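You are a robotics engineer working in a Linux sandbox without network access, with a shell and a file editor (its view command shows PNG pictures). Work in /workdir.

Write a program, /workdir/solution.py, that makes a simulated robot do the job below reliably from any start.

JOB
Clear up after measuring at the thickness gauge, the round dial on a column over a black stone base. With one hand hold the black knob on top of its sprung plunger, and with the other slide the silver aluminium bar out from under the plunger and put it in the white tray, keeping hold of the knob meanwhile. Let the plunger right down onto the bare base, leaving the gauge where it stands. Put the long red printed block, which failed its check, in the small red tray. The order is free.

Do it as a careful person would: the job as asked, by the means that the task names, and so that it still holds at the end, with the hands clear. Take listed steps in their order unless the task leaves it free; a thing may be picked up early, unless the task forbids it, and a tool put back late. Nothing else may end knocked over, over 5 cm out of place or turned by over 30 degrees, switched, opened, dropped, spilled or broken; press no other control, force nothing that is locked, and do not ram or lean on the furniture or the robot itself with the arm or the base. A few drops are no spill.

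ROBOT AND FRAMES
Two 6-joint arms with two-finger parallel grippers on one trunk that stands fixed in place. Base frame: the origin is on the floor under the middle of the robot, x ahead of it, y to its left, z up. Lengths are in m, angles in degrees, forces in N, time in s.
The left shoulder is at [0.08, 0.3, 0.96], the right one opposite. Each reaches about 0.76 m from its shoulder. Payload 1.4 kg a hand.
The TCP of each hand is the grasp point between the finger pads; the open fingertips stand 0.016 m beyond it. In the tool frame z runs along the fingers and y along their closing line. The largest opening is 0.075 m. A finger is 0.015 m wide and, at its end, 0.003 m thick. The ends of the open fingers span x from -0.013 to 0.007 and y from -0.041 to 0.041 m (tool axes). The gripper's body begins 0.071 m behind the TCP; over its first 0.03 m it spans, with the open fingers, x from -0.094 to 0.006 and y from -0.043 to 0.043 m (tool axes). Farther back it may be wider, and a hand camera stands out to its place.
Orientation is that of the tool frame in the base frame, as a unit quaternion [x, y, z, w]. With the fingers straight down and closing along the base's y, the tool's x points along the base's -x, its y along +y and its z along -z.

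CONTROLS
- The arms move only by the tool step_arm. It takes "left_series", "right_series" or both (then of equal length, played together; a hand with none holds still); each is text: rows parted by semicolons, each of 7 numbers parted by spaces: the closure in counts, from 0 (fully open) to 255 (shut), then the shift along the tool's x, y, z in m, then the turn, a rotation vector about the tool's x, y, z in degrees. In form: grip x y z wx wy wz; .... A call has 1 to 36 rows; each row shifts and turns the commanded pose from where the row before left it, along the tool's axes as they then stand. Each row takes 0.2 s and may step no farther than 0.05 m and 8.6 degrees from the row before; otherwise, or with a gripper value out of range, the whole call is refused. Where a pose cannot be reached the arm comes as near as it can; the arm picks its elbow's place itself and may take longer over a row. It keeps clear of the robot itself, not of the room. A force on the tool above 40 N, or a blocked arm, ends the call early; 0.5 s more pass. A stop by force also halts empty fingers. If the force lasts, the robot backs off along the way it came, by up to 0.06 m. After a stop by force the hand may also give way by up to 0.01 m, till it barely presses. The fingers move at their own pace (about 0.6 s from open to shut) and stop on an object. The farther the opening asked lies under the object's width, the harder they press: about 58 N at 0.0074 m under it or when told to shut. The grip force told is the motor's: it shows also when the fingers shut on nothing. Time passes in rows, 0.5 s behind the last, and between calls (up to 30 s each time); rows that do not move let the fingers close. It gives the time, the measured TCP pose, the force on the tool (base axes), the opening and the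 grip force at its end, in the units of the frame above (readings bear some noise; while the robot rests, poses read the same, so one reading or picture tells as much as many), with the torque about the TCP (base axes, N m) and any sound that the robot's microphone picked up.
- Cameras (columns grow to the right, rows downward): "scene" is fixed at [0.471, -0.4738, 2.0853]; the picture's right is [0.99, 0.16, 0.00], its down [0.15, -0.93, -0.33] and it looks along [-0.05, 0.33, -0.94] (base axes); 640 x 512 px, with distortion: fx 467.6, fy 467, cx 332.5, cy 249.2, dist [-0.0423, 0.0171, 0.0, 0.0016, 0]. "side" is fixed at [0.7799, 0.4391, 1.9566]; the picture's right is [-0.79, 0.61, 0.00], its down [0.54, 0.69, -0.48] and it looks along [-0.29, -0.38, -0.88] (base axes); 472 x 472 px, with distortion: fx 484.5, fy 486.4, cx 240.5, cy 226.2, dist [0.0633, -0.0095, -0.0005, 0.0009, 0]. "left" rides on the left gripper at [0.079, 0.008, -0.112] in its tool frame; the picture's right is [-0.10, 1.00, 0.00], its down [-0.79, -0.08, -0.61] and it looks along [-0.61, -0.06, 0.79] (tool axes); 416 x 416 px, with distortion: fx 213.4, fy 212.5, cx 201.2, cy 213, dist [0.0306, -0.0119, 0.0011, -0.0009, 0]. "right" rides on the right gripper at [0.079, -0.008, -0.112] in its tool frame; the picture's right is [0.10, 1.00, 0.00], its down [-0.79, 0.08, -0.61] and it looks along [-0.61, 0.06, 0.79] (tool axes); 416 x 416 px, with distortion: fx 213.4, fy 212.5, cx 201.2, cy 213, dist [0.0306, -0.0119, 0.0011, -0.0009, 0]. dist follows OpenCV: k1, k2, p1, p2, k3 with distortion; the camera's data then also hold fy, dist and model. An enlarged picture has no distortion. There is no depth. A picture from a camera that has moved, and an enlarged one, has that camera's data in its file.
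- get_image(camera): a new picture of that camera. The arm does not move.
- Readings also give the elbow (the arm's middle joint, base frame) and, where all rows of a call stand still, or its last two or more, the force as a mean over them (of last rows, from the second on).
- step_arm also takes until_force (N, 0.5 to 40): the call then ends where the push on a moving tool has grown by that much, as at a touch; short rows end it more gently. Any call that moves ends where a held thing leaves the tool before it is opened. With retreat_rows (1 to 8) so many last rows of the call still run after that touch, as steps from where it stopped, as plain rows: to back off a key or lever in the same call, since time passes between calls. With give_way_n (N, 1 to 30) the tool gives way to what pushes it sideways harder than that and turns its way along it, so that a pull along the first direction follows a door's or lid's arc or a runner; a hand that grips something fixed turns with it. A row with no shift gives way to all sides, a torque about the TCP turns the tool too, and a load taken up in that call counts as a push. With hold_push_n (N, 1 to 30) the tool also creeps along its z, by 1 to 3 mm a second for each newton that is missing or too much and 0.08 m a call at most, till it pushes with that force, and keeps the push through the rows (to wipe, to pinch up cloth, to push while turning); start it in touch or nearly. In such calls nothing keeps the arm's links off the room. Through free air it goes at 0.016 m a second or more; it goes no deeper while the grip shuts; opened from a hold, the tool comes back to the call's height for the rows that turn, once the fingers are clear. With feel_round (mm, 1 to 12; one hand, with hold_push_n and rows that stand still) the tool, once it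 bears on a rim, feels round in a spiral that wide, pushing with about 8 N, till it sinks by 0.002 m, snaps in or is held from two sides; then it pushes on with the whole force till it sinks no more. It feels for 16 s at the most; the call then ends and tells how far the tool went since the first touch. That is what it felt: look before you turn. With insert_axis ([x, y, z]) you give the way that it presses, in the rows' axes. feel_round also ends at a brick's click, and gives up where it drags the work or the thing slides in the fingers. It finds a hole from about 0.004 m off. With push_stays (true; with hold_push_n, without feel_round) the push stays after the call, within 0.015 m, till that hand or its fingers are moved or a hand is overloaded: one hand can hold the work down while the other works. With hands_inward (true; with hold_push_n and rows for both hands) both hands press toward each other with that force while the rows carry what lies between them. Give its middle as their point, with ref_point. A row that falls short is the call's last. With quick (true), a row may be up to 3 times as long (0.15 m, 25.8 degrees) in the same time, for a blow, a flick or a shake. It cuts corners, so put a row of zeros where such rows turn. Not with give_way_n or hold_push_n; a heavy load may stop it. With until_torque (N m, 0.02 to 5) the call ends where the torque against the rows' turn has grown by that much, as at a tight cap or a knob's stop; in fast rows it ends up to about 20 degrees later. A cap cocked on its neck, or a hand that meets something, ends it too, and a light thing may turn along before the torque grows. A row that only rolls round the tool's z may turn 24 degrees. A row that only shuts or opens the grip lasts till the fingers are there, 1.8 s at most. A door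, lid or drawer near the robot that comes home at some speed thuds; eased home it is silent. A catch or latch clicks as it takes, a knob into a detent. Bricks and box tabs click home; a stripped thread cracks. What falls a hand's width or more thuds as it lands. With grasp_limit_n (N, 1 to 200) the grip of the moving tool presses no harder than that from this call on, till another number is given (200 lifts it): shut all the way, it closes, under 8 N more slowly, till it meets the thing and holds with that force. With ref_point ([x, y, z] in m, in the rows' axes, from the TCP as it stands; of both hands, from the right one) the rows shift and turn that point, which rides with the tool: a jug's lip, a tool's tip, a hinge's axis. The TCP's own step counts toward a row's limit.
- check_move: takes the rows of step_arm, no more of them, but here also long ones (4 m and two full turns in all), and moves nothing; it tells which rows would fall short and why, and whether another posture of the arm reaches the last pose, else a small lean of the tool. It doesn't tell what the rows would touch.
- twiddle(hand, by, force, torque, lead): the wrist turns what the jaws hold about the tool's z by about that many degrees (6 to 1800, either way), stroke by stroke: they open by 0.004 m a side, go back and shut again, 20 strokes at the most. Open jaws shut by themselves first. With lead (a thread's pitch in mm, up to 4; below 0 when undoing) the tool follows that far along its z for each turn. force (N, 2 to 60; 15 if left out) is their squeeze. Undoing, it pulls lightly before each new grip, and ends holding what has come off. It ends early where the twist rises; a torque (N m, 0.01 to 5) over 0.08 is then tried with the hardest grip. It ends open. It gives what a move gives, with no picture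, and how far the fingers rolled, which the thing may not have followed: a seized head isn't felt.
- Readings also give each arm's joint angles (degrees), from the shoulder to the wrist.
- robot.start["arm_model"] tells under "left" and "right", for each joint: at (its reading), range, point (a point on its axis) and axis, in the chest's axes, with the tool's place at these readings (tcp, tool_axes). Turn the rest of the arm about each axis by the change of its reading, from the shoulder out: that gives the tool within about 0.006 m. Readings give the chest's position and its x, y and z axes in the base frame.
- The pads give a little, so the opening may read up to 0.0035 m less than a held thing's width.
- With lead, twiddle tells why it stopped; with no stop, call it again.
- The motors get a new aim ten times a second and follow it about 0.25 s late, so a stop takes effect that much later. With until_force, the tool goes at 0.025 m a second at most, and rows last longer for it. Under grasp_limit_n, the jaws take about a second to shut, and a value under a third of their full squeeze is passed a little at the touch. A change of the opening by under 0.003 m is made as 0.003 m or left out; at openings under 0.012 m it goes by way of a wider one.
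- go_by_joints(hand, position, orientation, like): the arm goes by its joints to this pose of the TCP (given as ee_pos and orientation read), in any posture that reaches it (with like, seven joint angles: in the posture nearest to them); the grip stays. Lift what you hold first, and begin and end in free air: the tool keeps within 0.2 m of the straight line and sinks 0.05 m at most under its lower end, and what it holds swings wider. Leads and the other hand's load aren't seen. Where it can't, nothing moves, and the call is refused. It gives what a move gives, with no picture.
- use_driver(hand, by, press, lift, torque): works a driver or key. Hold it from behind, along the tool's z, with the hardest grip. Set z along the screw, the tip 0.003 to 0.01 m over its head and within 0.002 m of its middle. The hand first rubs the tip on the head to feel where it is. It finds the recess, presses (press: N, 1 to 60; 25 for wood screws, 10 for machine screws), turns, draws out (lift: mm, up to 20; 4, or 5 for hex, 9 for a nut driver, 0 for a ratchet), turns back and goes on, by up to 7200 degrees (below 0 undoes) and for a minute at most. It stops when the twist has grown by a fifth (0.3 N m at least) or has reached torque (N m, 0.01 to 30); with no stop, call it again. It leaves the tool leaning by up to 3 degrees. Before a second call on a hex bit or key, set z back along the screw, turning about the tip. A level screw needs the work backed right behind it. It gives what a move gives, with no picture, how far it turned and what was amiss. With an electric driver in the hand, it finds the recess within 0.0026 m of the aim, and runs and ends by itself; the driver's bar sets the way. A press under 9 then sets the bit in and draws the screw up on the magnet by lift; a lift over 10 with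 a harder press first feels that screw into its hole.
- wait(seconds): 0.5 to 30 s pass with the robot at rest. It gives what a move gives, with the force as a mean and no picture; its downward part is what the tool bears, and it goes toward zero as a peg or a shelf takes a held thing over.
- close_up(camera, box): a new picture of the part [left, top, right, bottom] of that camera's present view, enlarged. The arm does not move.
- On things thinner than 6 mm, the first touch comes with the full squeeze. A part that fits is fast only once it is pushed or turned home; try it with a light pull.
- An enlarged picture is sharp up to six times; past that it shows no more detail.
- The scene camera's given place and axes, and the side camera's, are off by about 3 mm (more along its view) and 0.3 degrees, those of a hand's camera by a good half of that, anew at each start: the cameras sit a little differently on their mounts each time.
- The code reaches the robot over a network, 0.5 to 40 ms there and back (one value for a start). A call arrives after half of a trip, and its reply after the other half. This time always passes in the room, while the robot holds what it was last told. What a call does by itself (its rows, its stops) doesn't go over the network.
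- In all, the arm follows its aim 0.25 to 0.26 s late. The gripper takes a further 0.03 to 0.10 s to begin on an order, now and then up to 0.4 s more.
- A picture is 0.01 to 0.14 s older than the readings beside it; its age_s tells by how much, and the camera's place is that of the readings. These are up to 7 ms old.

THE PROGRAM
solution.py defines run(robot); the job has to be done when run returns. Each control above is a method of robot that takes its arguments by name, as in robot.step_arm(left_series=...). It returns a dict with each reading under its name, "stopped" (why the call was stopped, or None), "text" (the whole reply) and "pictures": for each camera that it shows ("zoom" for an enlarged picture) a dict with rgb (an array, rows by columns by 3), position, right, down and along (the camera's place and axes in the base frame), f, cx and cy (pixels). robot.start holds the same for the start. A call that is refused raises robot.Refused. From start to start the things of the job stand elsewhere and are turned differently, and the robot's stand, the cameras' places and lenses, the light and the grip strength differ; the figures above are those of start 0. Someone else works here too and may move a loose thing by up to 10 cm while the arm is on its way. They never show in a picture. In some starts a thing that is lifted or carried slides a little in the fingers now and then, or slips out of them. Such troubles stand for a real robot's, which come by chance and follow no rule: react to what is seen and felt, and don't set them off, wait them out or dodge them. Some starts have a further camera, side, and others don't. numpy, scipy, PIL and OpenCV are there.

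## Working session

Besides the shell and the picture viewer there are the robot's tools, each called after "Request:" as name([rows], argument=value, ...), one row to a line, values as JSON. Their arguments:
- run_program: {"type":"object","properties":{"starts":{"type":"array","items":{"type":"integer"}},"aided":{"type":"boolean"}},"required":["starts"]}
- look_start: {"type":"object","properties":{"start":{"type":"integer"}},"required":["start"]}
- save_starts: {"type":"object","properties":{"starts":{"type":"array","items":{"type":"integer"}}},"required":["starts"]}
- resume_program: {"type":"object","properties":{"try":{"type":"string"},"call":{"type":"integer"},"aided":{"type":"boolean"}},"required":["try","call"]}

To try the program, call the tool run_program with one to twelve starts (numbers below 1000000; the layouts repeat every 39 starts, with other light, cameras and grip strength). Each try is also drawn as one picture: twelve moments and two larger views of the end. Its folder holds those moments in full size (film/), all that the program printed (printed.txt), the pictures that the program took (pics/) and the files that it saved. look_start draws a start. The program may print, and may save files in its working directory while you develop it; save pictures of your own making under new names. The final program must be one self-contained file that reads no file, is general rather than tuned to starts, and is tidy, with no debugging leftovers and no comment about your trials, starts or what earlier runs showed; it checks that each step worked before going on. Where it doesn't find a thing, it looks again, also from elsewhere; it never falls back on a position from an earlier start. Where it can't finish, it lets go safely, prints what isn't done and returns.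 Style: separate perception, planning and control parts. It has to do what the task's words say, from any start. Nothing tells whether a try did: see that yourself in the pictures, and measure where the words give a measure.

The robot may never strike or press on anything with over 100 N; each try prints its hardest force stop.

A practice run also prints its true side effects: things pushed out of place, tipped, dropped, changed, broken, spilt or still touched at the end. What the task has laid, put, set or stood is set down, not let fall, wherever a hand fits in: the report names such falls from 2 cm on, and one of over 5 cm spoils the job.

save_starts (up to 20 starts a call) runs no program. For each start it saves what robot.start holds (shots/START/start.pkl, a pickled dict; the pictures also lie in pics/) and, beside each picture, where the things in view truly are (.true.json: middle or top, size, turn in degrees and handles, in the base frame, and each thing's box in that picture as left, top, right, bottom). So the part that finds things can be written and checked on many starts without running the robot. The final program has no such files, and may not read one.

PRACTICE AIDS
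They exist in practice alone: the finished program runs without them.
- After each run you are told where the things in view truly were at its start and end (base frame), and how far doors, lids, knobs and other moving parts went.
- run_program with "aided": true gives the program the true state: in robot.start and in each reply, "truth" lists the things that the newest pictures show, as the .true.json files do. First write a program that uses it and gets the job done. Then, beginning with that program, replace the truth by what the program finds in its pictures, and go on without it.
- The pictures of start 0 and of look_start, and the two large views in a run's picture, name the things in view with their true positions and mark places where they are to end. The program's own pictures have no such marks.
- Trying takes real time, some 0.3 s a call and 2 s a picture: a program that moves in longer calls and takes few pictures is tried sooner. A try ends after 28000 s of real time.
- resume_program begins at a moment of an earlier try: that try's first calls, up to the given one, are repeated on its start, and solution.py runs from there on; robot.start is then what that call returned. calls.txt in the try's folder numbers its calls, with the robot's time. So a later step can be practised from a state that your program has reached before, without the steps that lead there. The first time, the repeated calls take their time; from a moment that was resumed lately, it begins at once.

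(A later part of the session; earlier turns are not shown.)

Request:
run_program(starts=[809,810,811,812,813,814,815,816,817,818])

```text
start 809: the program ran to its end; ended at 194 s after 153 calls; force stops 0; side effects: none; picture: runs/036_start809/film.png
truly, at the start (base frame, m): thickness gauge lifting knob middle [0.497, 0.08, 1.087], slid to 0.0195 (shut 0.0, open 0.04); profile offcut middle [0.502, 0.09, 0.91], turned -90.0 degrees; flake tray middle [0.659, 0.249, 0.88], turned -61.0 degrees; rough printed block middle [0.57, -0.141, 0.872], turned -102.0 degrees; red parts tray middle [0.607, -0.349, 0.873], turned 172.0 degrees; thickness gauge middle [0.53, 0.08, 0.975], turned -90.0 degrees; thickness gauge zero button middle [0.48, 0.08, 1.003], slid to -0.0 (shut 0.0, open 0.003); assembly bench prints drawer middle [0.646, -0.37, 0.745], slid to 0.0 (shut 0.0, open 0.33); assembly bench fittings drawer middle [0.646, 0.18, 0.745], slid to 0.0 (shut 0.0, open 0.33); thickness gauge power switch middle [0.56, 0.08, 1.037], turned to -12.0 degrees (shut -12.0, open 12.0); printed gear middle [0.76, 0.37, 0.869], turned -90.0 degrees; battery cell middle [0.765, -0.36, 0.869], turned -90.0 degrees; ribbon roll middle [0.78, -0.24, 0.881], turned -90.0 degrees; printed bracket middle [0.75, 0.12, 0.877], turned -90.0 degrees; first printed roller bearing middle [0.79, 0.28, 0.879], slid to 0.0 (shut 0.0, open 0.006); printed roller middle [0.79, 0.28, 0.868], turned -90.0 degrees
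truly, at the end (base frame, m): thickness gauge lifting knob middle [0.497, 0.08, 1.067], slid to -0.0 (shut 0.0, open 0.04); profile offcut middle [0.66, 0.251, 0.874], turned -8.0 degrees; flake tray middle [0.659, 0.249, 0.88], turned -61.0 degrees; rough printed block middle [0.611, -0.35, 0.876], turned -96.0 degrees; red parts tray middle [0.612, -0.35, 0.873], turned 175.0 degrees; thickness gauge zero button middle [0.48, 0.08, 1.003], slid to -0.0 (shut 0.0, open 0.003); thickness gauge middle [0.53, 0.08, 0.975], turned -90.0 degrees; thickness gauge power switch middle [0.56, 0.08, 1.037], turned to -12.0 degrees (shut -12.0, open 12.0); assembly bench prints drawer middle [0.646, -0.37, 0.745], slid to 0.0 (shut 0.0, open 0.33)
truly, parts that move: thickness gauge lifting knob slides from 0 (shut) to 40 (open) mm: 19.5 at the start, -0 to 32.3 on the way, -0 at the end; thickness gauge zero button slides from 0 (shut) to 3 (open) mm: -0 at the start, -0 to -0 on the way, -0 at the end; assembly bench prints drawer slides from 0 (shut) to 330 (open) mm: 0 at the start, 0 to 0 on the way, 0 at the end; assembly bench fittings drawer slides from 0 (shut) to 330 (open) mm: 0 at the start, 0 to 0 on the way, 0 at the end; thickness gauge power switch turns from -12 (shut) to 12 (open) degrees: -12 at the start, -12 to -12 on the way, -12 at the end; first printed roller bearing slides from 0 (shut) to 6 (open) mm: 0 at the start, 0 to 0 on the way, 0 at the end; second printed roller bearing slides from 0 (shut) to 6 (open) mm: 0 at the start, 0 to 0 on the way, 0 at the end; third printed roller bearing slides from 0 (shut) to 6 (open) mm: 0 at the start, 0 to 0 on the way, 0 at the end

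start 810: the program ran to its end; ended at 324 s after 209 calls; force stops 0; side effects: none; picture: runs/036_start810/film.png
truly, at the start (base frame, m): thickness gauge lifting knob middle [0.585, -0.26, 1.087], slid to 0.0195 (shut 0.0, open 0.04); profile offcut middle [0.596, -0.257, 0.91], turned -135.0 degrees; flake tray middle [0.779, -0.093, 0.88], turned 83.0 degrees; rough printed block middle [0.528, -0.522, 0.872], turned 133.0 degrees; red parts tray middle [0.31, -0.625, 0.873], turned 171.0 degrees; thickness gauge middle [0.608, -0.283, 0.975], turned -135.0 degrees; thickness gauge zero button middle [0.573, -0.248, 1.003], slid to -0.0 (shut 0.0, open 0.003); thickness gauge power switch middle [0.629, -0.304, 1.037], turned to -12.0 degrees (shut -12.0, open 12.0); printed knob middle [0.658, -0.544, 0.871], turned -135.0 degrees; assembly bench fittings drawer middle [0.761, -0.294, 0.745], slid to 0.0 (shut 0.0, open 0.33); ribbon roll middle [0.622, -0.622, 0.881], turned -135.0 degrees; assembly bench prints drawer middle [0.372, -0.683, 0.745], slid to 0.0 (shut 0.0, open 0.33); printed bracket middle [0.792, -0.41, 0.877], turned -135.0 degrees; layer-shifted test cube middle [0.749, -0.525, 0.87], turned -126.0 degrees; ribbon roll middle [0.559, -0.686, 0.881], turned -135.0 degrees; unfinished test cube middle [0.728, -0.573, 0.867], turned -117.0 degrees
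truly, at the end (base frame, m): thickness gauge lifting knob middle [0.585, -0.259, 1.067], slid to -0.0 (shut 0.0, open 0.04); profile offcut middle [0.785, -0.095, 0.874], turned -158.0 degrees; flake tray middle [0.78, -0.096, 0.88], turned 82.0 degrees; rough printed block middle [0.313, -0.626, 0.876], turned 82.0 degrees; red parts tray middle [0.313, -0.625, 0.873], turned 170.0 degrees; thickness gauge zero button middle [0.573, -0.248, 1.003], slid to -0.0 (shut 0.0, open 0.003); thickness gauge power switch middle [0.629, -0.304, 1.037], turned to -12.0 degrees (shut -12.0, open 12.0); thickness gauge middle [0.608, -0.283, 0.975], turned -135.0 degrees; assembly bench prints drawer middle [0.372, -0.683, 0.745], slid to 0.0 (shut 0.0, open 0.33); ribbon roll middle [0.559, -0.686, 0.881], turned -135.0 degrees; battery cell middle [0.463, -0.76, 0.869], turned -135.0 degrees; ribbon roll middle [0.622, -0.622, 0.881], turned -135.0 degrees; printed knob middle [0.658, -0.544, 0.871], turned -135.0 degrees; battery cell middle [0.4, -0.824, 0.869], turned -135.0 degrees; battery cell middle [0.502, -0.799, 0.869], turned -135.0 degrees
truly, parts that move: thickness gauge lifting knob slides from 0 (shut) to 40 (open) mm: 19.5 at the start, -0 to 29.6 on the way, -0 at the end; thickness gauge zero button slides from 0 (shut) to 3 (open) mm: -0 at the start, -0 to -0 on the way, -0 at the end; thickness gauge power switch turns from -12 (shut) to 12 (open) degrees: -12 at the start, -12 to -12 on the way, -12 at the end; assembly bench fittings drawer slides from 0 (shut) to 330 (open) mm: 0 at the start, 0 to 0 on the way, 0 at the end; assembly bench prints drawer slides from 0 (shut) to 330 (open) mm: 0 at the start, 0 to 0 on the way, 0 at the end; second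 printed roller bearing slides from 0 (shut) to 6 (open) mm: 0 at the start, 0 to 0 on the way, 0 at the end; first printed roller bearing slides from 0 (shut) to 6 (open) mm: 0 at the start, 0 to 0 on the way, 0 at the end; second printed housing brass insert slides from 0 (shut) to 6 (open) mm: 0 at the start, 0 to 0 on the way, 0 at the end

start 811: the program ran to its end; ended at 193 s after 152 calls; force stops 0; side effects: none; picture: runs/036_start811/film.png
truly, at the start (base frame, m): thickness gauge lifting knob middle [0.497, 0.03, 1.087], slid to 0.0195 (shut 0.0, open 0.04); profile offcut middle [0.502, 0.04, 0.91], turned -90.0 degrees; flake tray middle [0.544, 0.303, 0.88], turned -75.0 degrees; rough printed block middle [0.483, -0.323, 0.872], turned -166.0 degrees; red parts tray middle [0.606, -0.314, 0.873], turned -168.0 degrees; thickness gauge middle [0.53, 0.03, 0.975], turned -90.0 degrees; thickness gauge zero button middle [0.48, 0.03, 1.003], slid to -0.0 (shut 0.0, open 0.003); assembly bench prints drawer middle [0.646, -0.42, 0.745], slid to 0.0 (shut 0.0, open 0.33); assembly bench fittings drawer middle [0.646, 0.13, 0.745], slid to 0.0 (shut 0.0, open 0.33); thickness gauge power switch middle [0.56, 0.03, 1.037], turned to -12.0 degrees (shut -12.0, open 12.0); printed gear middle [0.76, 0.32, 0.869], turned -90.0 degrees; ribbon roll middle [0.78, -0.29, 0.881], turned -90.0 degrees; battery cell middle [0.765, -0.41, 0.869], turned -90.0 degrees; ribbon roll middle [0.78, -0.2, 0.881], turned -90.0 degrees; printed housing middle [0.78, 0.41, 0.869], turned -90.0 degrees; printed knob middle [0.75, -0.12, 0.871], turned -90.0 degrees
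truly, at the end (base frame, m): thickness gauge lifting knob middle [0.497, 0.03, 1.067], slid to -0.0 (shut 0.0, open 0.04); profile offcut middle [0.548, 0.302, 0.874], turned -21.0 degrees; flake tray middle [0.544, 0.303, 0.88], turned -75.0 degrees; rough printed block middle [0.608, -0.315, 0.876], turned -78.0 degrees; red parts tray middle [0.607, -0.313, 0.873], turned -169.0 degrees; thickness gauge zero button middle [0.48, 0.03, 1.003], slid to -0.0 (shut 0.0, open 0.003); assembly bench prints drawer middle [0.646, -0.42, 0.745], slid to 0.0 (shut 0.0, open 0.33)
truly, parts that move: thickness gauge lifting knob slides from 0 (shut) to 40 (open) mm: 19.5 at the start, 0 to 33.2 on the way, -0 at the end; thickness gauge zero button slides from 0 (shut) to 3 (open) mm: -0 at the start, -0 to -0 on the way, -0 at the end; assembly bench prints drawer slides from 0 (shut) to 330 (open) mm: 0 at the start, 0 to 0 on the way, 0 at the end; assembly bench fittings drawer slides from 0 (shut) to 330 (open) mm: 0 at the start, 0 to 0 on the way, 0 at the end; thickness gauge power switch turns from -12 (shut) to 12 (open) degrees: -12 at the start, -12 to -12 on the way, -12 at the end; cell tester cradle spring contact slides from 0 (shut) to 5 (open) mm: -0 at the start, -0 to -0 on the way, -0 at the end; second printed roller bearing slides from 0 (shut) to 6 (open) mm: 0 at the start, 0 to 0 on the way, 0 at the end; first printed roller bearing slides from 0 (shut) to 6 (open) mm: 0 at the start, 0 to 0 on the way, 0 at the end

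start 812: the program ran to its end; ended at 366 s after 263 calls; force stops 0; side effects: none; picture: runs/036_start812/film.png
truly, at the start (base frame, m): thickness gauge lifting knob middle [0.547, -0.32, 1.087], slid to 0.0195 (shut 0.0, open 0.04); profile offcut middle [0.552, -0.31, 0.91], turned -90.0 degrees; flake tray middle [0.611, -0.04, 0.88], turned 111.0 degrees; rough printed block middle [0.554, -0.512, 0.872], turned 37.0 degrees; red parts tray middle [0.647, -0.713, 0.873], turned 24.0 degrees; thickness gauge middle [0.58, -0.32, 0.975], turned -90.0 degrees; assembly bench swatches drawer middle [0.696, 0.33, 0.745], slid to 0.0 (shut 0.0, open 0.33); thickness gauge power switch middle [0.61, -0.32, 1.037], turned to -12.0 degrees (shut -12.0, open 12.0); flexible printed bumper middle [0.8, 0.27, 0.87]; assembly bench fittings drawer middle [0.696, -0.22, 0.745], slid to 0.0 (shut 0.0, open 0.33)
truly, at the end (base frame, m): thickness gauge lifting knob middle [0.547, -0.32, 1.067], slid to -0.0 (shut 0.0, open 0.04); profile offcut middle [0.616, -0.039, 0.874], turned -15.0 degrees; flake tray middle [0.611, -0.04, 0.88], turned 111.0 degrees; rough printed block middle [0.62, -0.694, 0.876], turned 94.0 degrees; red parts tray middle [0.62, -0.693, 0.873], turned -1.0 degrees; thickness gauge zero button middle [0.53, -0.32, 1.003], slid to -0.0 (shut 0.0, open 0.003); thickness gauge middle [0.58, -0.32, 0.975], turned -90.0 degrees; thickness gauge power switch middle [0.61, -0.32, 1.037], turned to -12.0 degrees (shut -12.0, open 12.0)
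truly, parts that move: thickness gauge lifting knob slides from 0 (shut) to 40 (open) mm: 19.5 at the start, -0 to 31.6 on the way, -0 at the end; assembly bench swatches drawer slides from 0 (shut) to 330 (open) mm: 0 at the start, 0 to 0 on the way, 0 at the end; thickness gauge power switch turns from -12 (shut) to 12 (open) degrees: -12 at the start, -12 to -12 on the way, -12 at the end; assembly bench fittings drawer slides from 0 (shut) to 330 (open) mm: 0 at the start, 0 to 0 on the way, 0 at the end; assembly bench prints drawer slides from 0 (shut) to 330 (open) mm: 0 at the start, 0 to 0 on the way, 0 at the end; cell tester cradle spring contact slides from 0 (shut) to 5 (open) mm: -0 at the start, -0 to -0 on the way, -0 at the end; second printed roller bearing slides from 0 (shut) to 6 (open) mm: 0 at the start, 0 to 0 on the way, 0 at the end; thickness gauge zero button slides from 0 (shut) to 3 (open) mm: -0 at the start, -0 to -0 on the way, -0 at the end

start 813: the program ran to its end; ended at 178 s after 145 calls; force stops 0; side effects: none; picture: runs/036_start813/film.png
truly, at the start (base frame, m): thickness gauge lifting knob middle [0.497, 0.03, 1.087], slid to 0.0195 (shut 0.0, open 0.04); profile offcut middle [0.502, 0.04, 0.91], turned -90.0 degrees; flake tray middle [0.625, 0.262, 0.88], turned -119.0 degrees; rough printed block middle [0.525, -0.287, 0.872], turned -147.0 degrees; red parts tray middle [0.589, -0.424, 0.873], turned -66.0 degrees; thickness gauge middle [0.53, 0.03, 0.975], turned -90.0 degrees; thickness gauge zero button middle [0.48, 0.03, 1.003], slid to -0.0 (shut 0.0, open 0.003); assembly bench prints drawer middle [0.646, -0.42, 0.745], slid to 0.0 (shut 0.0, open 0.33); assembly bench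 fittings drawer middle [0.646, 0.13, 0.745], slid to 0.0 (shut 0.0, open 0.33); thickness gauge power switch middle [0.56, 0.03, 1.037], turned to -12.0 degrees (shut -12.0, open 12.0); printed gear middle [0.76, 0.32, 0.869], turned -90.0 degrees; ribbon roll middle [0.78, -0.29, 0.881], turned -90.0 degrees; battery cell middle [0.765, -0.41, 0.869], turned -90.0 degrees; ribbon roll middle [0.78, -0.2, 0.881], turned -90.0 degrees; printed knob middle [0.75, -0.12, 0.871], turned -90.0 degrees; printed housing middle [0.78, 0.41, 0.869], turned -90.0 degrees
truly, at the end (base frame, m): thickness gauge lifting knob middle [0.497, 0.03, 1.067], slid to -0.0 (shut 0.0, open 0.04); profile offcut middle [0.626, 0.264, 0.874], turned -2.0 degrees; flake tray middle [0.625, 0.262, 0.88], turned -119.0 degrees; rough printed block middle [0.586, -0.421, 0.876], turned -153.0 degrees; red parts tray middle [0.585, -0.42, 0.873], turned -63.0 degrees; assembly bench prints drawer middle [0.646, -0.42, 0.745], slid to 0.0 (shut 0.0, open 0.33)
truly, parts that move: thickness gauge lifting knob slides from 0 (shut) to 40 (open) mm: 19.5 at the start, -0 to 33.1 on the way, -0 at the end; thickness gauge zero button slides from 0 (shut) to 3 (open) mm: -0 at the start, -0 to -0 on the way, -0 at the end; assembly bench prints drawer slides from 0 (shut) to 330 (open) mm: 0 at the start, 0 to 0 on the way, 0 at the end; assembly bench fittings drawer slides from 0 (shut) to 330 (open) mm: 0 at the start, 0 to 0 on the way, 0 at the end; thickness gauge power switch turns from -12 (shut) to 12 (open) degrees: -12 at the start, -12 to -12 on the way, -12 at the end; tag printer power switch turns from -12 (shut) to 12 (open) degrees: -12 at the start, -12 to -12 on the way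, -12 at the end; second printed roller bearing slides from 0 (shut) to 6 (open) mm: 0 at the start, 0 to 0 on the way, 0 at the end; first printed roller bearing slides from 0 (shut) to 6 (open) mm: 0 at the start, 0 to 0 on the way, 0 at the end

start 814: the program ran to its end; ended at 184 s after 160 calls; force stops 0; side effects: none; picture: runs/036_start814/film.png
truly, at the start (base frame, m): thickness gauge lifting knob middle [0.497, -0.02, 1.087], slid to 0.0195 (shut 0.0, open 0.04); profile offcut middle [0.502, -0.01, 0.91], turned -90.0 degrees; flake tray middle [0.62, 0.276, 0.88], turned 12.0 degrees; rough printed block middle [0.612, -0.182, 0.872], turned 164.0 degrees; red parts tray middle [0.617, -0.382, 0.873], turned -120.0 degrees; thickness gauge middle [0.53, -0.02, 0.975], turned -90.0 degrees; thickness gauge zero button middle [0.48, -0.02, 1.003], slid to -0.0 (shut 0.0, open 0.003); assembly bench prints drawer middle [0.646, -0.47, 0.745], slid to 0.0 (shut 0.0, open 0.33); thickness gauge power switch middle [0.56, -0.02, 1.037], turned to -12.0 degrees (shut -12.0, open 12.0); assembly bench fittings drawer middle [0.646, 0.08, 0.745], slid to 0.0 (shut 0.0, open 0.33); printed gear middle [0.76, 0.27, 0.869], turned -90.0 degrees; printed knob middle [0.75, -0.17, 0.871], turned -90.0 degrees; ribbon roll middle [0.78, -0.34, 0.881], turned -90.0 degrees; ribbon roll middle [0.78, -0.25, 0.881], turned -90.0 degrees; printed housing middle [0.78, 0.36, 0.869], turned -90.0 degrees; battery cell middle [0.765, -0.46, 0.869], turned -90.0 degrees
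truly, at the end (base frame, m): thickness gauge lifting knob middle [0.497, -0.02, 1.067], slid to -0.0 (shut 0.0, open 0.04); profile offcut middle [0.623, 0.274, 0.874], turned -46.0 degrees; flake tray middle [0.62, 0.276, 0.88], turned 12.0 degrees; rough printed block middle [0.616, -0.382, 0.876], turned 148.0 degrees; red parts tray middle [0.617, -0.382, 0.873], turned -120.0 degrees; assembly bench prints drawer middle [0.646, -0.47, 0.745], slid to 0.0 (shut 0.0, open 0.33); thickness gauge zero button middle [0.48, -0.02, 1.003], slid to -0.0 (shut 0.0, open 0.003)
truly, parts that move: thickness gauge lifting knob slides from 0 (shut) to 40 (open) mm: 19.5 at the start, -0 to 31.9 on the way, -0 at the end; thickness gauge zero button slides from 0 (shut) to 3 (open) mm: -0 at the start, -0 to -0 on the way, -0 at the end; assembly bench prints drawer slides from 0 (shut) to 330 (open) mm: 0 at the start, 0 to 0 on the way, 0 at the end; thickness gauge power switch turns from -12 (shut) to 12 (open) degrees: -12 at the start, -12 to -12 on the way, -12 at the end; assembly bench fittings drawer slides from 0 (shut) to 330 (open) mm: 0 at the start, 0 to 0 on the way, 0 at the end; cell tester cradle spring contact slides from 0 (shut) to 5 (open) mm: -0 at the start, -0 to -0 on the way, -0 at the end; tag printer power switch turns from -12 (shut) to 12 (open) degrees: -12 at the start, -12 to -12 on the way, -12 at the end; second printed roller bearing slides from 0 (shut) to 6 (open) mm: 0 at the start, 0 to 0 on the way, 0 at the end

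start 815: the program ran to its end; ended at 257 s after 189 calls; force stops 0; side effects: none; picture: runs/036_start815/film.png
truly, at the start (base frame, m): thickness gauge lifting knob middle [0.547, 0.08, 1.087], slid to 0.0195 (shut 0.0, open 0.04); profile offcut middle [0.552, 0.09, 0.91], turned -90.0 degrees; flake tray middle [0.55, 0.235, 0.88], turned 7.0 degrees; rough printed block middle [0.545, -0.209, 0.872], turned -153.0 degrees; red parts tray middle [0.61, -0.419, 0.873], turned -89.0 degrees; thickness gauge zero button middle [0.53, 0.08, 1.003], slid to -0.0 (shut 0.0, open 0.003); thickness gauge middle [0.58, 0.08, 0.975], turned -90.0 degrees; assembly bench prints drawer middle [0.696, -0.37, 0.745], slid to 0.0 (shut 0.0, open 0.33); thickness gauge power switch middle [0.61, 0.08, 1.037], turned to -12.0 degrees (shut -12.0, open 12.0); assembly bench fittings drawer middle [0.696, 0.18, 0.745], slid to 0.0 (shut 0.0, open 0.33); printed gear middle [0.81, 0.37, 0.869], turned -90.0 degrees; battery cell middle [0.815, -0.36, 0.869], turned -90.0 degrees; printed bracket middle [0.8, 0.12, 0.877], turned -90.0 degrees; ribbon roll middle [0.83, -0.24, 0.881], turned -90.0 degrees; first printed roller bearing middle [0.84, 0.28, 0.879], slid to 0.0 (shut 0.0, open 0.006); printed roller middle [0.84, 0.28, 0.868], turned -90.0 degrees
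truly, at the end (base frame, m): thickness gauge lifting knob middle [0.547, 0.08, 1.067], slid to -0.0 (shut 0.0, open 0.04); profile offcut middle [0.551, 0.235, 0.874], turned -53.0 degrees; flake tray middle [0.55, 0.235, 0.88], turned 7.0 degrees; rough printed block middle [0.616, -0.418, 0.876], turned -179.0 degrees; red parts tray middle [0.611, -0.419, 0.873], turned -89.0 degrees; thickness gauge zero button middle [0.531, 0.08, 1.003], slid to -0.0 (shut 0.0, open 0.003)
truly, parts that move: thickness gauge lifting knob slides from 0 (shut) to 40 (open) mm: 19.5 at the start, 0 to 28.2 on the way, -0 at the end; thickness gauge zero button slides from 0 (shut) to 3 (open) mm: -0 at the start, -0 to -0 on the way, -0 at the end; assembly bench prints drawer slides from 0 (shut) to 330 (open) mm: 0 at the start, 0 to 0 on the way, 0 at the end; thickness gauge power switch turns from -12 (shut) to 12 (open) degrees: -12 at the start, -12 to -12 on the way, -12 at the end; assembly bench fittings drawer slides from 0 (shut) to 330 (open) mm: 0 at the start, 0 to 0 on the way, 0 at the end; first printed roller bearing slides from 0 (shut) to 6 (open) mm: 0 at the start, 0 to 0 on the way, 0 at the end; cell tester cradle spring contact slides from 0 (shut) to 5 (open) mm: -0 at the start, -0 to -0 on the way, -0 at the end; second printed roller bearing slides from 0 (shut) to 6 (open) mm: 0 at the start, 0 to 0 on the way, 0 at the end

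start 816: the program ran to its end; ended at 265 s after 210 calls; force stops 0; side effects: none; picture: runs/036_start816/film.png
truly, at the start (base frame, m): thickness gauge lifting knob middle [0.547, 0.08, 1.087], slid to 0.0195 (shut 0.0, open 0.04); profile offcut middle [0.552, 0.09, 0.91], turned -90.0 degrees; flake tray middle [0.677, 0.423, 0.88], turned 93.0 degrees; rough printed block middle [0.728, -0.179, 0.872], turned 60.0 degrees; red parts tray middle [0.659, -0.312, 0.873], turned -65.0 degrees; thickness gauge zero button middle [0.53, 0.08, 1.003], slid to -0.0 (shut 0.0, open 0.003); thickness gauge middle [0.58, 0.08, 0.975], turned -90.0 degrees; assembly bench prints drawer middle [0.696, -0.37, 0.745], slid to 0.0 (shut 0.0, open 0.33); thickness gauge power switch middle [0.61, 0.08, 1.037], turned to -12.0 degrees (shut -12.0, open 12.0); assembly bench fittings drawer middle [0.696, 0.18, 0.745], slid to 0.0 (shut 0.0, open 0.33); printed gear middle [0.81, 0.37, 0.869], turned -90.0 degrees; battery cell middle [0.815, -0.36, 0.869], turned -90.0 degrees; ribbon roll middle [0.83, -0.24, 0.881], turned -90.0 degrees; printed bracket middle [0.8, 0.12, 0.877], turned -90.0 degrees; battery cell middle [0.815, -0.45, 0.869], turned -90.0 degrees; first printed roller bearing middle [0.84, 0.28, 0.879], slid to 0.0 (shut 0.0, open 0.006)
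truly, at the end (base frame, m): thickness gauge lifting knob middle [0.547, 0.08, 1.067], slid to -0.0 (shut 0.0, open 0.04); profile offcut middle [0.679, 0.424, 0.874], turned 33.0 degrees; flake tray middle [0.677, 0.423, 0.88], turned 93.0 degrees; rough printed block middle [0.659, -0.311, 0.876], turned 25.0 degrees; red parts tray middle [0.659, -0.312, 0.873], turned -65.0 degrees; thickness gauge zero button middle [0.53, 0.08, 1.003], slid to -0.0 (shut 0.0, open 0.003)
truly, parts that move: thickness gauge lifting knob slides from 0 (shut) to 40 (open) mm: 19.5 at the start, -0 to 28.6 on the way, -0 at the end; thickness gauge zero button slides from 0 (shut) to 3 (open) mm: -0 at the start, -0 to -0 on the way, -0 at the end; assembly bench prints drawer slides from 0 (shut) to 330 (open) mm: 0 at the start, 0 to 0 on the way, 0 at the end; thickness gauge power switch turns from -12 (shut) to 12 (open) degrees: -12 at the start, -12 to -12 on the way, -12 at the end; assembly bench fittings drawer slides from 0 (shut) to 330 (open) mm: 0 at the start, 0 to 0 on the way, 0 at the end; first printed roller bearing slides from 0 (shut) to 6 (open) mm: 0 at the start, 0 to 0 on the way, 0 at the end; cell tester cradle spring contact slides from 0 (shut) to 5 (open) mm: -0 at the start, -0 to -0 on the way, -0 at the end; second printed roller bearing slides from 0 (shut) to 6 (open) mm: 0 at the start, 0 to 0 on the way, 0 at the end

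start 817: the program ran to its end; ended at 280 s after 236 calls; force stops 0; side effects: none; picture: runs/036_start817/film.png
truly, at the start (base frame, m): thickness gauge lifting knob middle [0.497, 0.03, 1.087], slid to 0.0195 (shut 0.0, open 0.04); profile offcut middle [0.502, 0.04, 0.91], turned -90.0 degrees; flake tray middle [0.54, 0.391, 0.88], turned -69.0 degrees; rough printed block middle [0.551, -0.156, 0.872], turned -103.0 degrees; red parts tray middle [0.513, -0.452, 0.873], turned 14.0 degrees; thickness gauge middle [0.53, 0.03, 0.975], turned -90.0 degrees; assembly bench prints drawer middle [0.646, -0.42, 0.745], slid to 0.0 (shut 0.0, open 0.33); assembly bench fittings drawer middle [0.646, 0.13, 0.745], slid to 0.0 (shut 0.0, open 0.33); thickness gauge power switch middle [0.56, 0.03, 1.037], turned to -12.0 degrees (shut -12.0, open 12.0); printed gear middle [0.76, 0.32, 0.869], turned -90.0 degrees; ribbon roll middle [0.78, -0.29, 0.881], turned -90.0 degrees; battery cell middle [0.765, -0.41, 0.869], turned -90.0 degrees; ribbon roll middle [0.78, -0.2, 0.881], turned -90.0 degrees; printed knob middle [0.75, -0.12, 0.871], turned -90.0 degrees; printed housing middle [0.78, 0.41, 0.869], turned -90.0 degrees; first printed roller bearing middle [0.79, 0.23, 0.879], slid to 0.0 (shut 0.0, open 0.006)
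truly, at the end (base frame, m): thickness gauge lifting knob middle [0.497, 0.03, 1.067], slid to -0.0 (shut 0.0, open 0.04); profile offcut middle [0.545, 0.39, 0.874], turned -15.0 degrees; flake tray middle [0.54, 0.391, 0.88], turned -69.0 degrees; rough printed block middle [0.518, -0.453, 0.876], turned -81.0 degrees; red parts tray middle [0.517, -0.451, 0.873], turned 12.0 degrees; thickness gauge zero button middle [0.48, 0.03, 1.003], slid to -0.0 (shut 0.0, open 0.003); assembly bench prints drawer middle [0.646, -0.42, 0.745], slid to 0.0 (shut 0.0, open 0.33)
truly, parts that move: thickness gauge lifting knob slides from 0 (shut) to 40 (open) mm: 19.5 at the start, -0 to 33.8 on the way, -0 at the end; assembly bench prints drawer slides from 0 (shut) to 330 (open) mm: 0 at the start, 0 to 0 on the way, 0 at the end; assembly bench fittings drawer slides from 0 (shut) to 330 (open) mm: 0 at the start, 0 to 0 on the way, 0 at the end; thickness gauge power switch turns from -12 (shut) to 12 (open) degrees: -12 at the start, -12 to -12 on the way, -12 at the end; first printed roller bearing slides from 0 (shut) to 6 (open) mm: 0 at the start, 0 to 0 on the way, 0 at the end; second printed roller bearing slides from 0 (shut) to 6 (open) mm: 0 at the start, 0 to 0 on the way, 0 at the end; thickness gauge zero button slides from 0 (shut) to 3 (open) mm: -0 at the start, -0 to -0 on the way, -0 at the end; third printed roller bearing slides from 0 (shut) to 6 (open) mm: 0 at the start, 0 to 0 on the way, 0 at the end

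start 818: the program ran to its end; ended at 229 s after 180 calls; force stops 0; side effects: none; picture: runs/036_start818/film.png
truly, at the start (base frame, m): thickness gauge lifting knob middle [0.547, -0.02, 1.087], slid to 0.0195 (shut 0.0, open 0.04); profile offcut middle [0.552, -0.01, 0.91], turned -90.0 degrees; flake tray middle [0.665, 0.287, 0.88], turned 101.0 degrees; rough printed block middle [0.722, -0.261, 0.872], turned 140.0 degrees; red parts tray middle [0.693, -0.372, 0.873], turned -20.0 degrees; thickness gauge zero button middle [0.53, -0.02, 1.003], slid to -0.0 (shut 0.0, open 0.003); thickness gauge middle [0.58, -0.02, 0.975], turned -90.0 degrees; assembly bench prints drawer middle [0.696, -0.47, 0.745], slid to 0.0 (shut 0.0, open 0.33); thickness gauge power switch middle [0.61, -0.02, 1.037], turned to -12.0 degrees (shut -12.0, open 12.0); assembly bench fittings drawer middle [0.696, 0.08, 0.745], slid to 0.0 (shut 0.0, open 0.33); printed gear middle [0.81, 0.27, 0.869], turned -90.0 degrees; printed knob middle [0.8, -0.17, 0.871], turned -90.0 degrees; ribbon roll middle [0.83, -0.34, 0.881], turned -90.0 degrees; ribbon roll middle [0.83, -0.25, 0.881], turned -90.0 degrees; printed housing middle [0.83, 0.36, 0.869], turned -90.0 degrees; battery cell middle [0.815, -0.46, 0.869], turned -90.0 degrees
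truly, at the end (base frame, m): thickness gauge lifting knob middle [0.547, -0.02, 1.067], slid to -0.0 (shut 0.0, open 0.04); profile offcut middle [0.668, 0.285, 0.874], turned -22.0 degrees; flake tray middle [0.665, 0.287, 0.88], turned 101.0 degrees; rough printed block middle [0.699, -0.37, 0.876], turned 72.0 degrees; red parts tray middle [0.699, -0.374, 0.873], turned -17.0 degrees
truly, parts that move: thickness gauge lifting knob slides from 0 (shut) to 40 (open) mm: 19.5 at the start, -0 to 32.4 on the way, -0 at the end; thickness gauge zero button slides from 0 (shut) to 3 (open) mm: -0 at the start, -0 to -0 on the way, -0 at the end; assembly bench prints drawer slides from 0 (shut) to 330 (open) mm: 0 at the start, 0 to 0 on the way, 0 at the end; thickness gauge power switch turns from -12 (shut) to 12 (open) degrees: -12 at the start, -12 to -12 on the way, -12 at the end; assembly bench fittings drawer slides from 0 (shut) to 330 (open) mm: 0 at the start, 0 to 0 on the way, 0 at the end; tag printer print button slides from 0 (shut) to 3 (open) mm: -0 at the start, -0 to -0 on the way, -0 at the end; cell tester cradle spring contact slides from 0 (shut) to 5 (open) mm: -0 at the start, -0 to -0 on the way, -0 at the end; second printed roller bearing slides from 0 (shut) to 6 (open) mm: 0 at the start, 0 to 0 on the way, 0 at the end
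```

```bash
cd /workdir/runs; for d in 036_*; do echo $d $(wc -c < $d/printed.txt) $(grep -vc "step_arm$\|close_up$" $d/calls.txt); done; ls 036_start812 036_start812/film; grep -v "step_arm$\|close_up$" 036_start812/calls.txt 036_start817/calls.txt 036_start816/calls.txt | head -20
```

```text
036_start809 0 0
036_start810 0 0
036_start811 0 0
036_start812 0 3
036_start813 0 0
036_start814 0 0
036_start815 0 1
036_start816 0 0
036_start817 0 0
036_start818 0 0
036_start812:
calls.txt
film
film.png
pics
printed.txt
solution.py

036_start812/film:
00_0s.png
01_25s.png
02_42s.png
03_65s.png
04_90s.png
05_109s.png
06_156s.png
07_189s.png
08_226s.png
09_266s.png
10_312s.png
11_366s.png
036_start812/calls.txt:54 75.3 s wait
036_start812/calls.txt:97 132.1 s wait
036_start812/calls.txt:148 213.1 s wait
```

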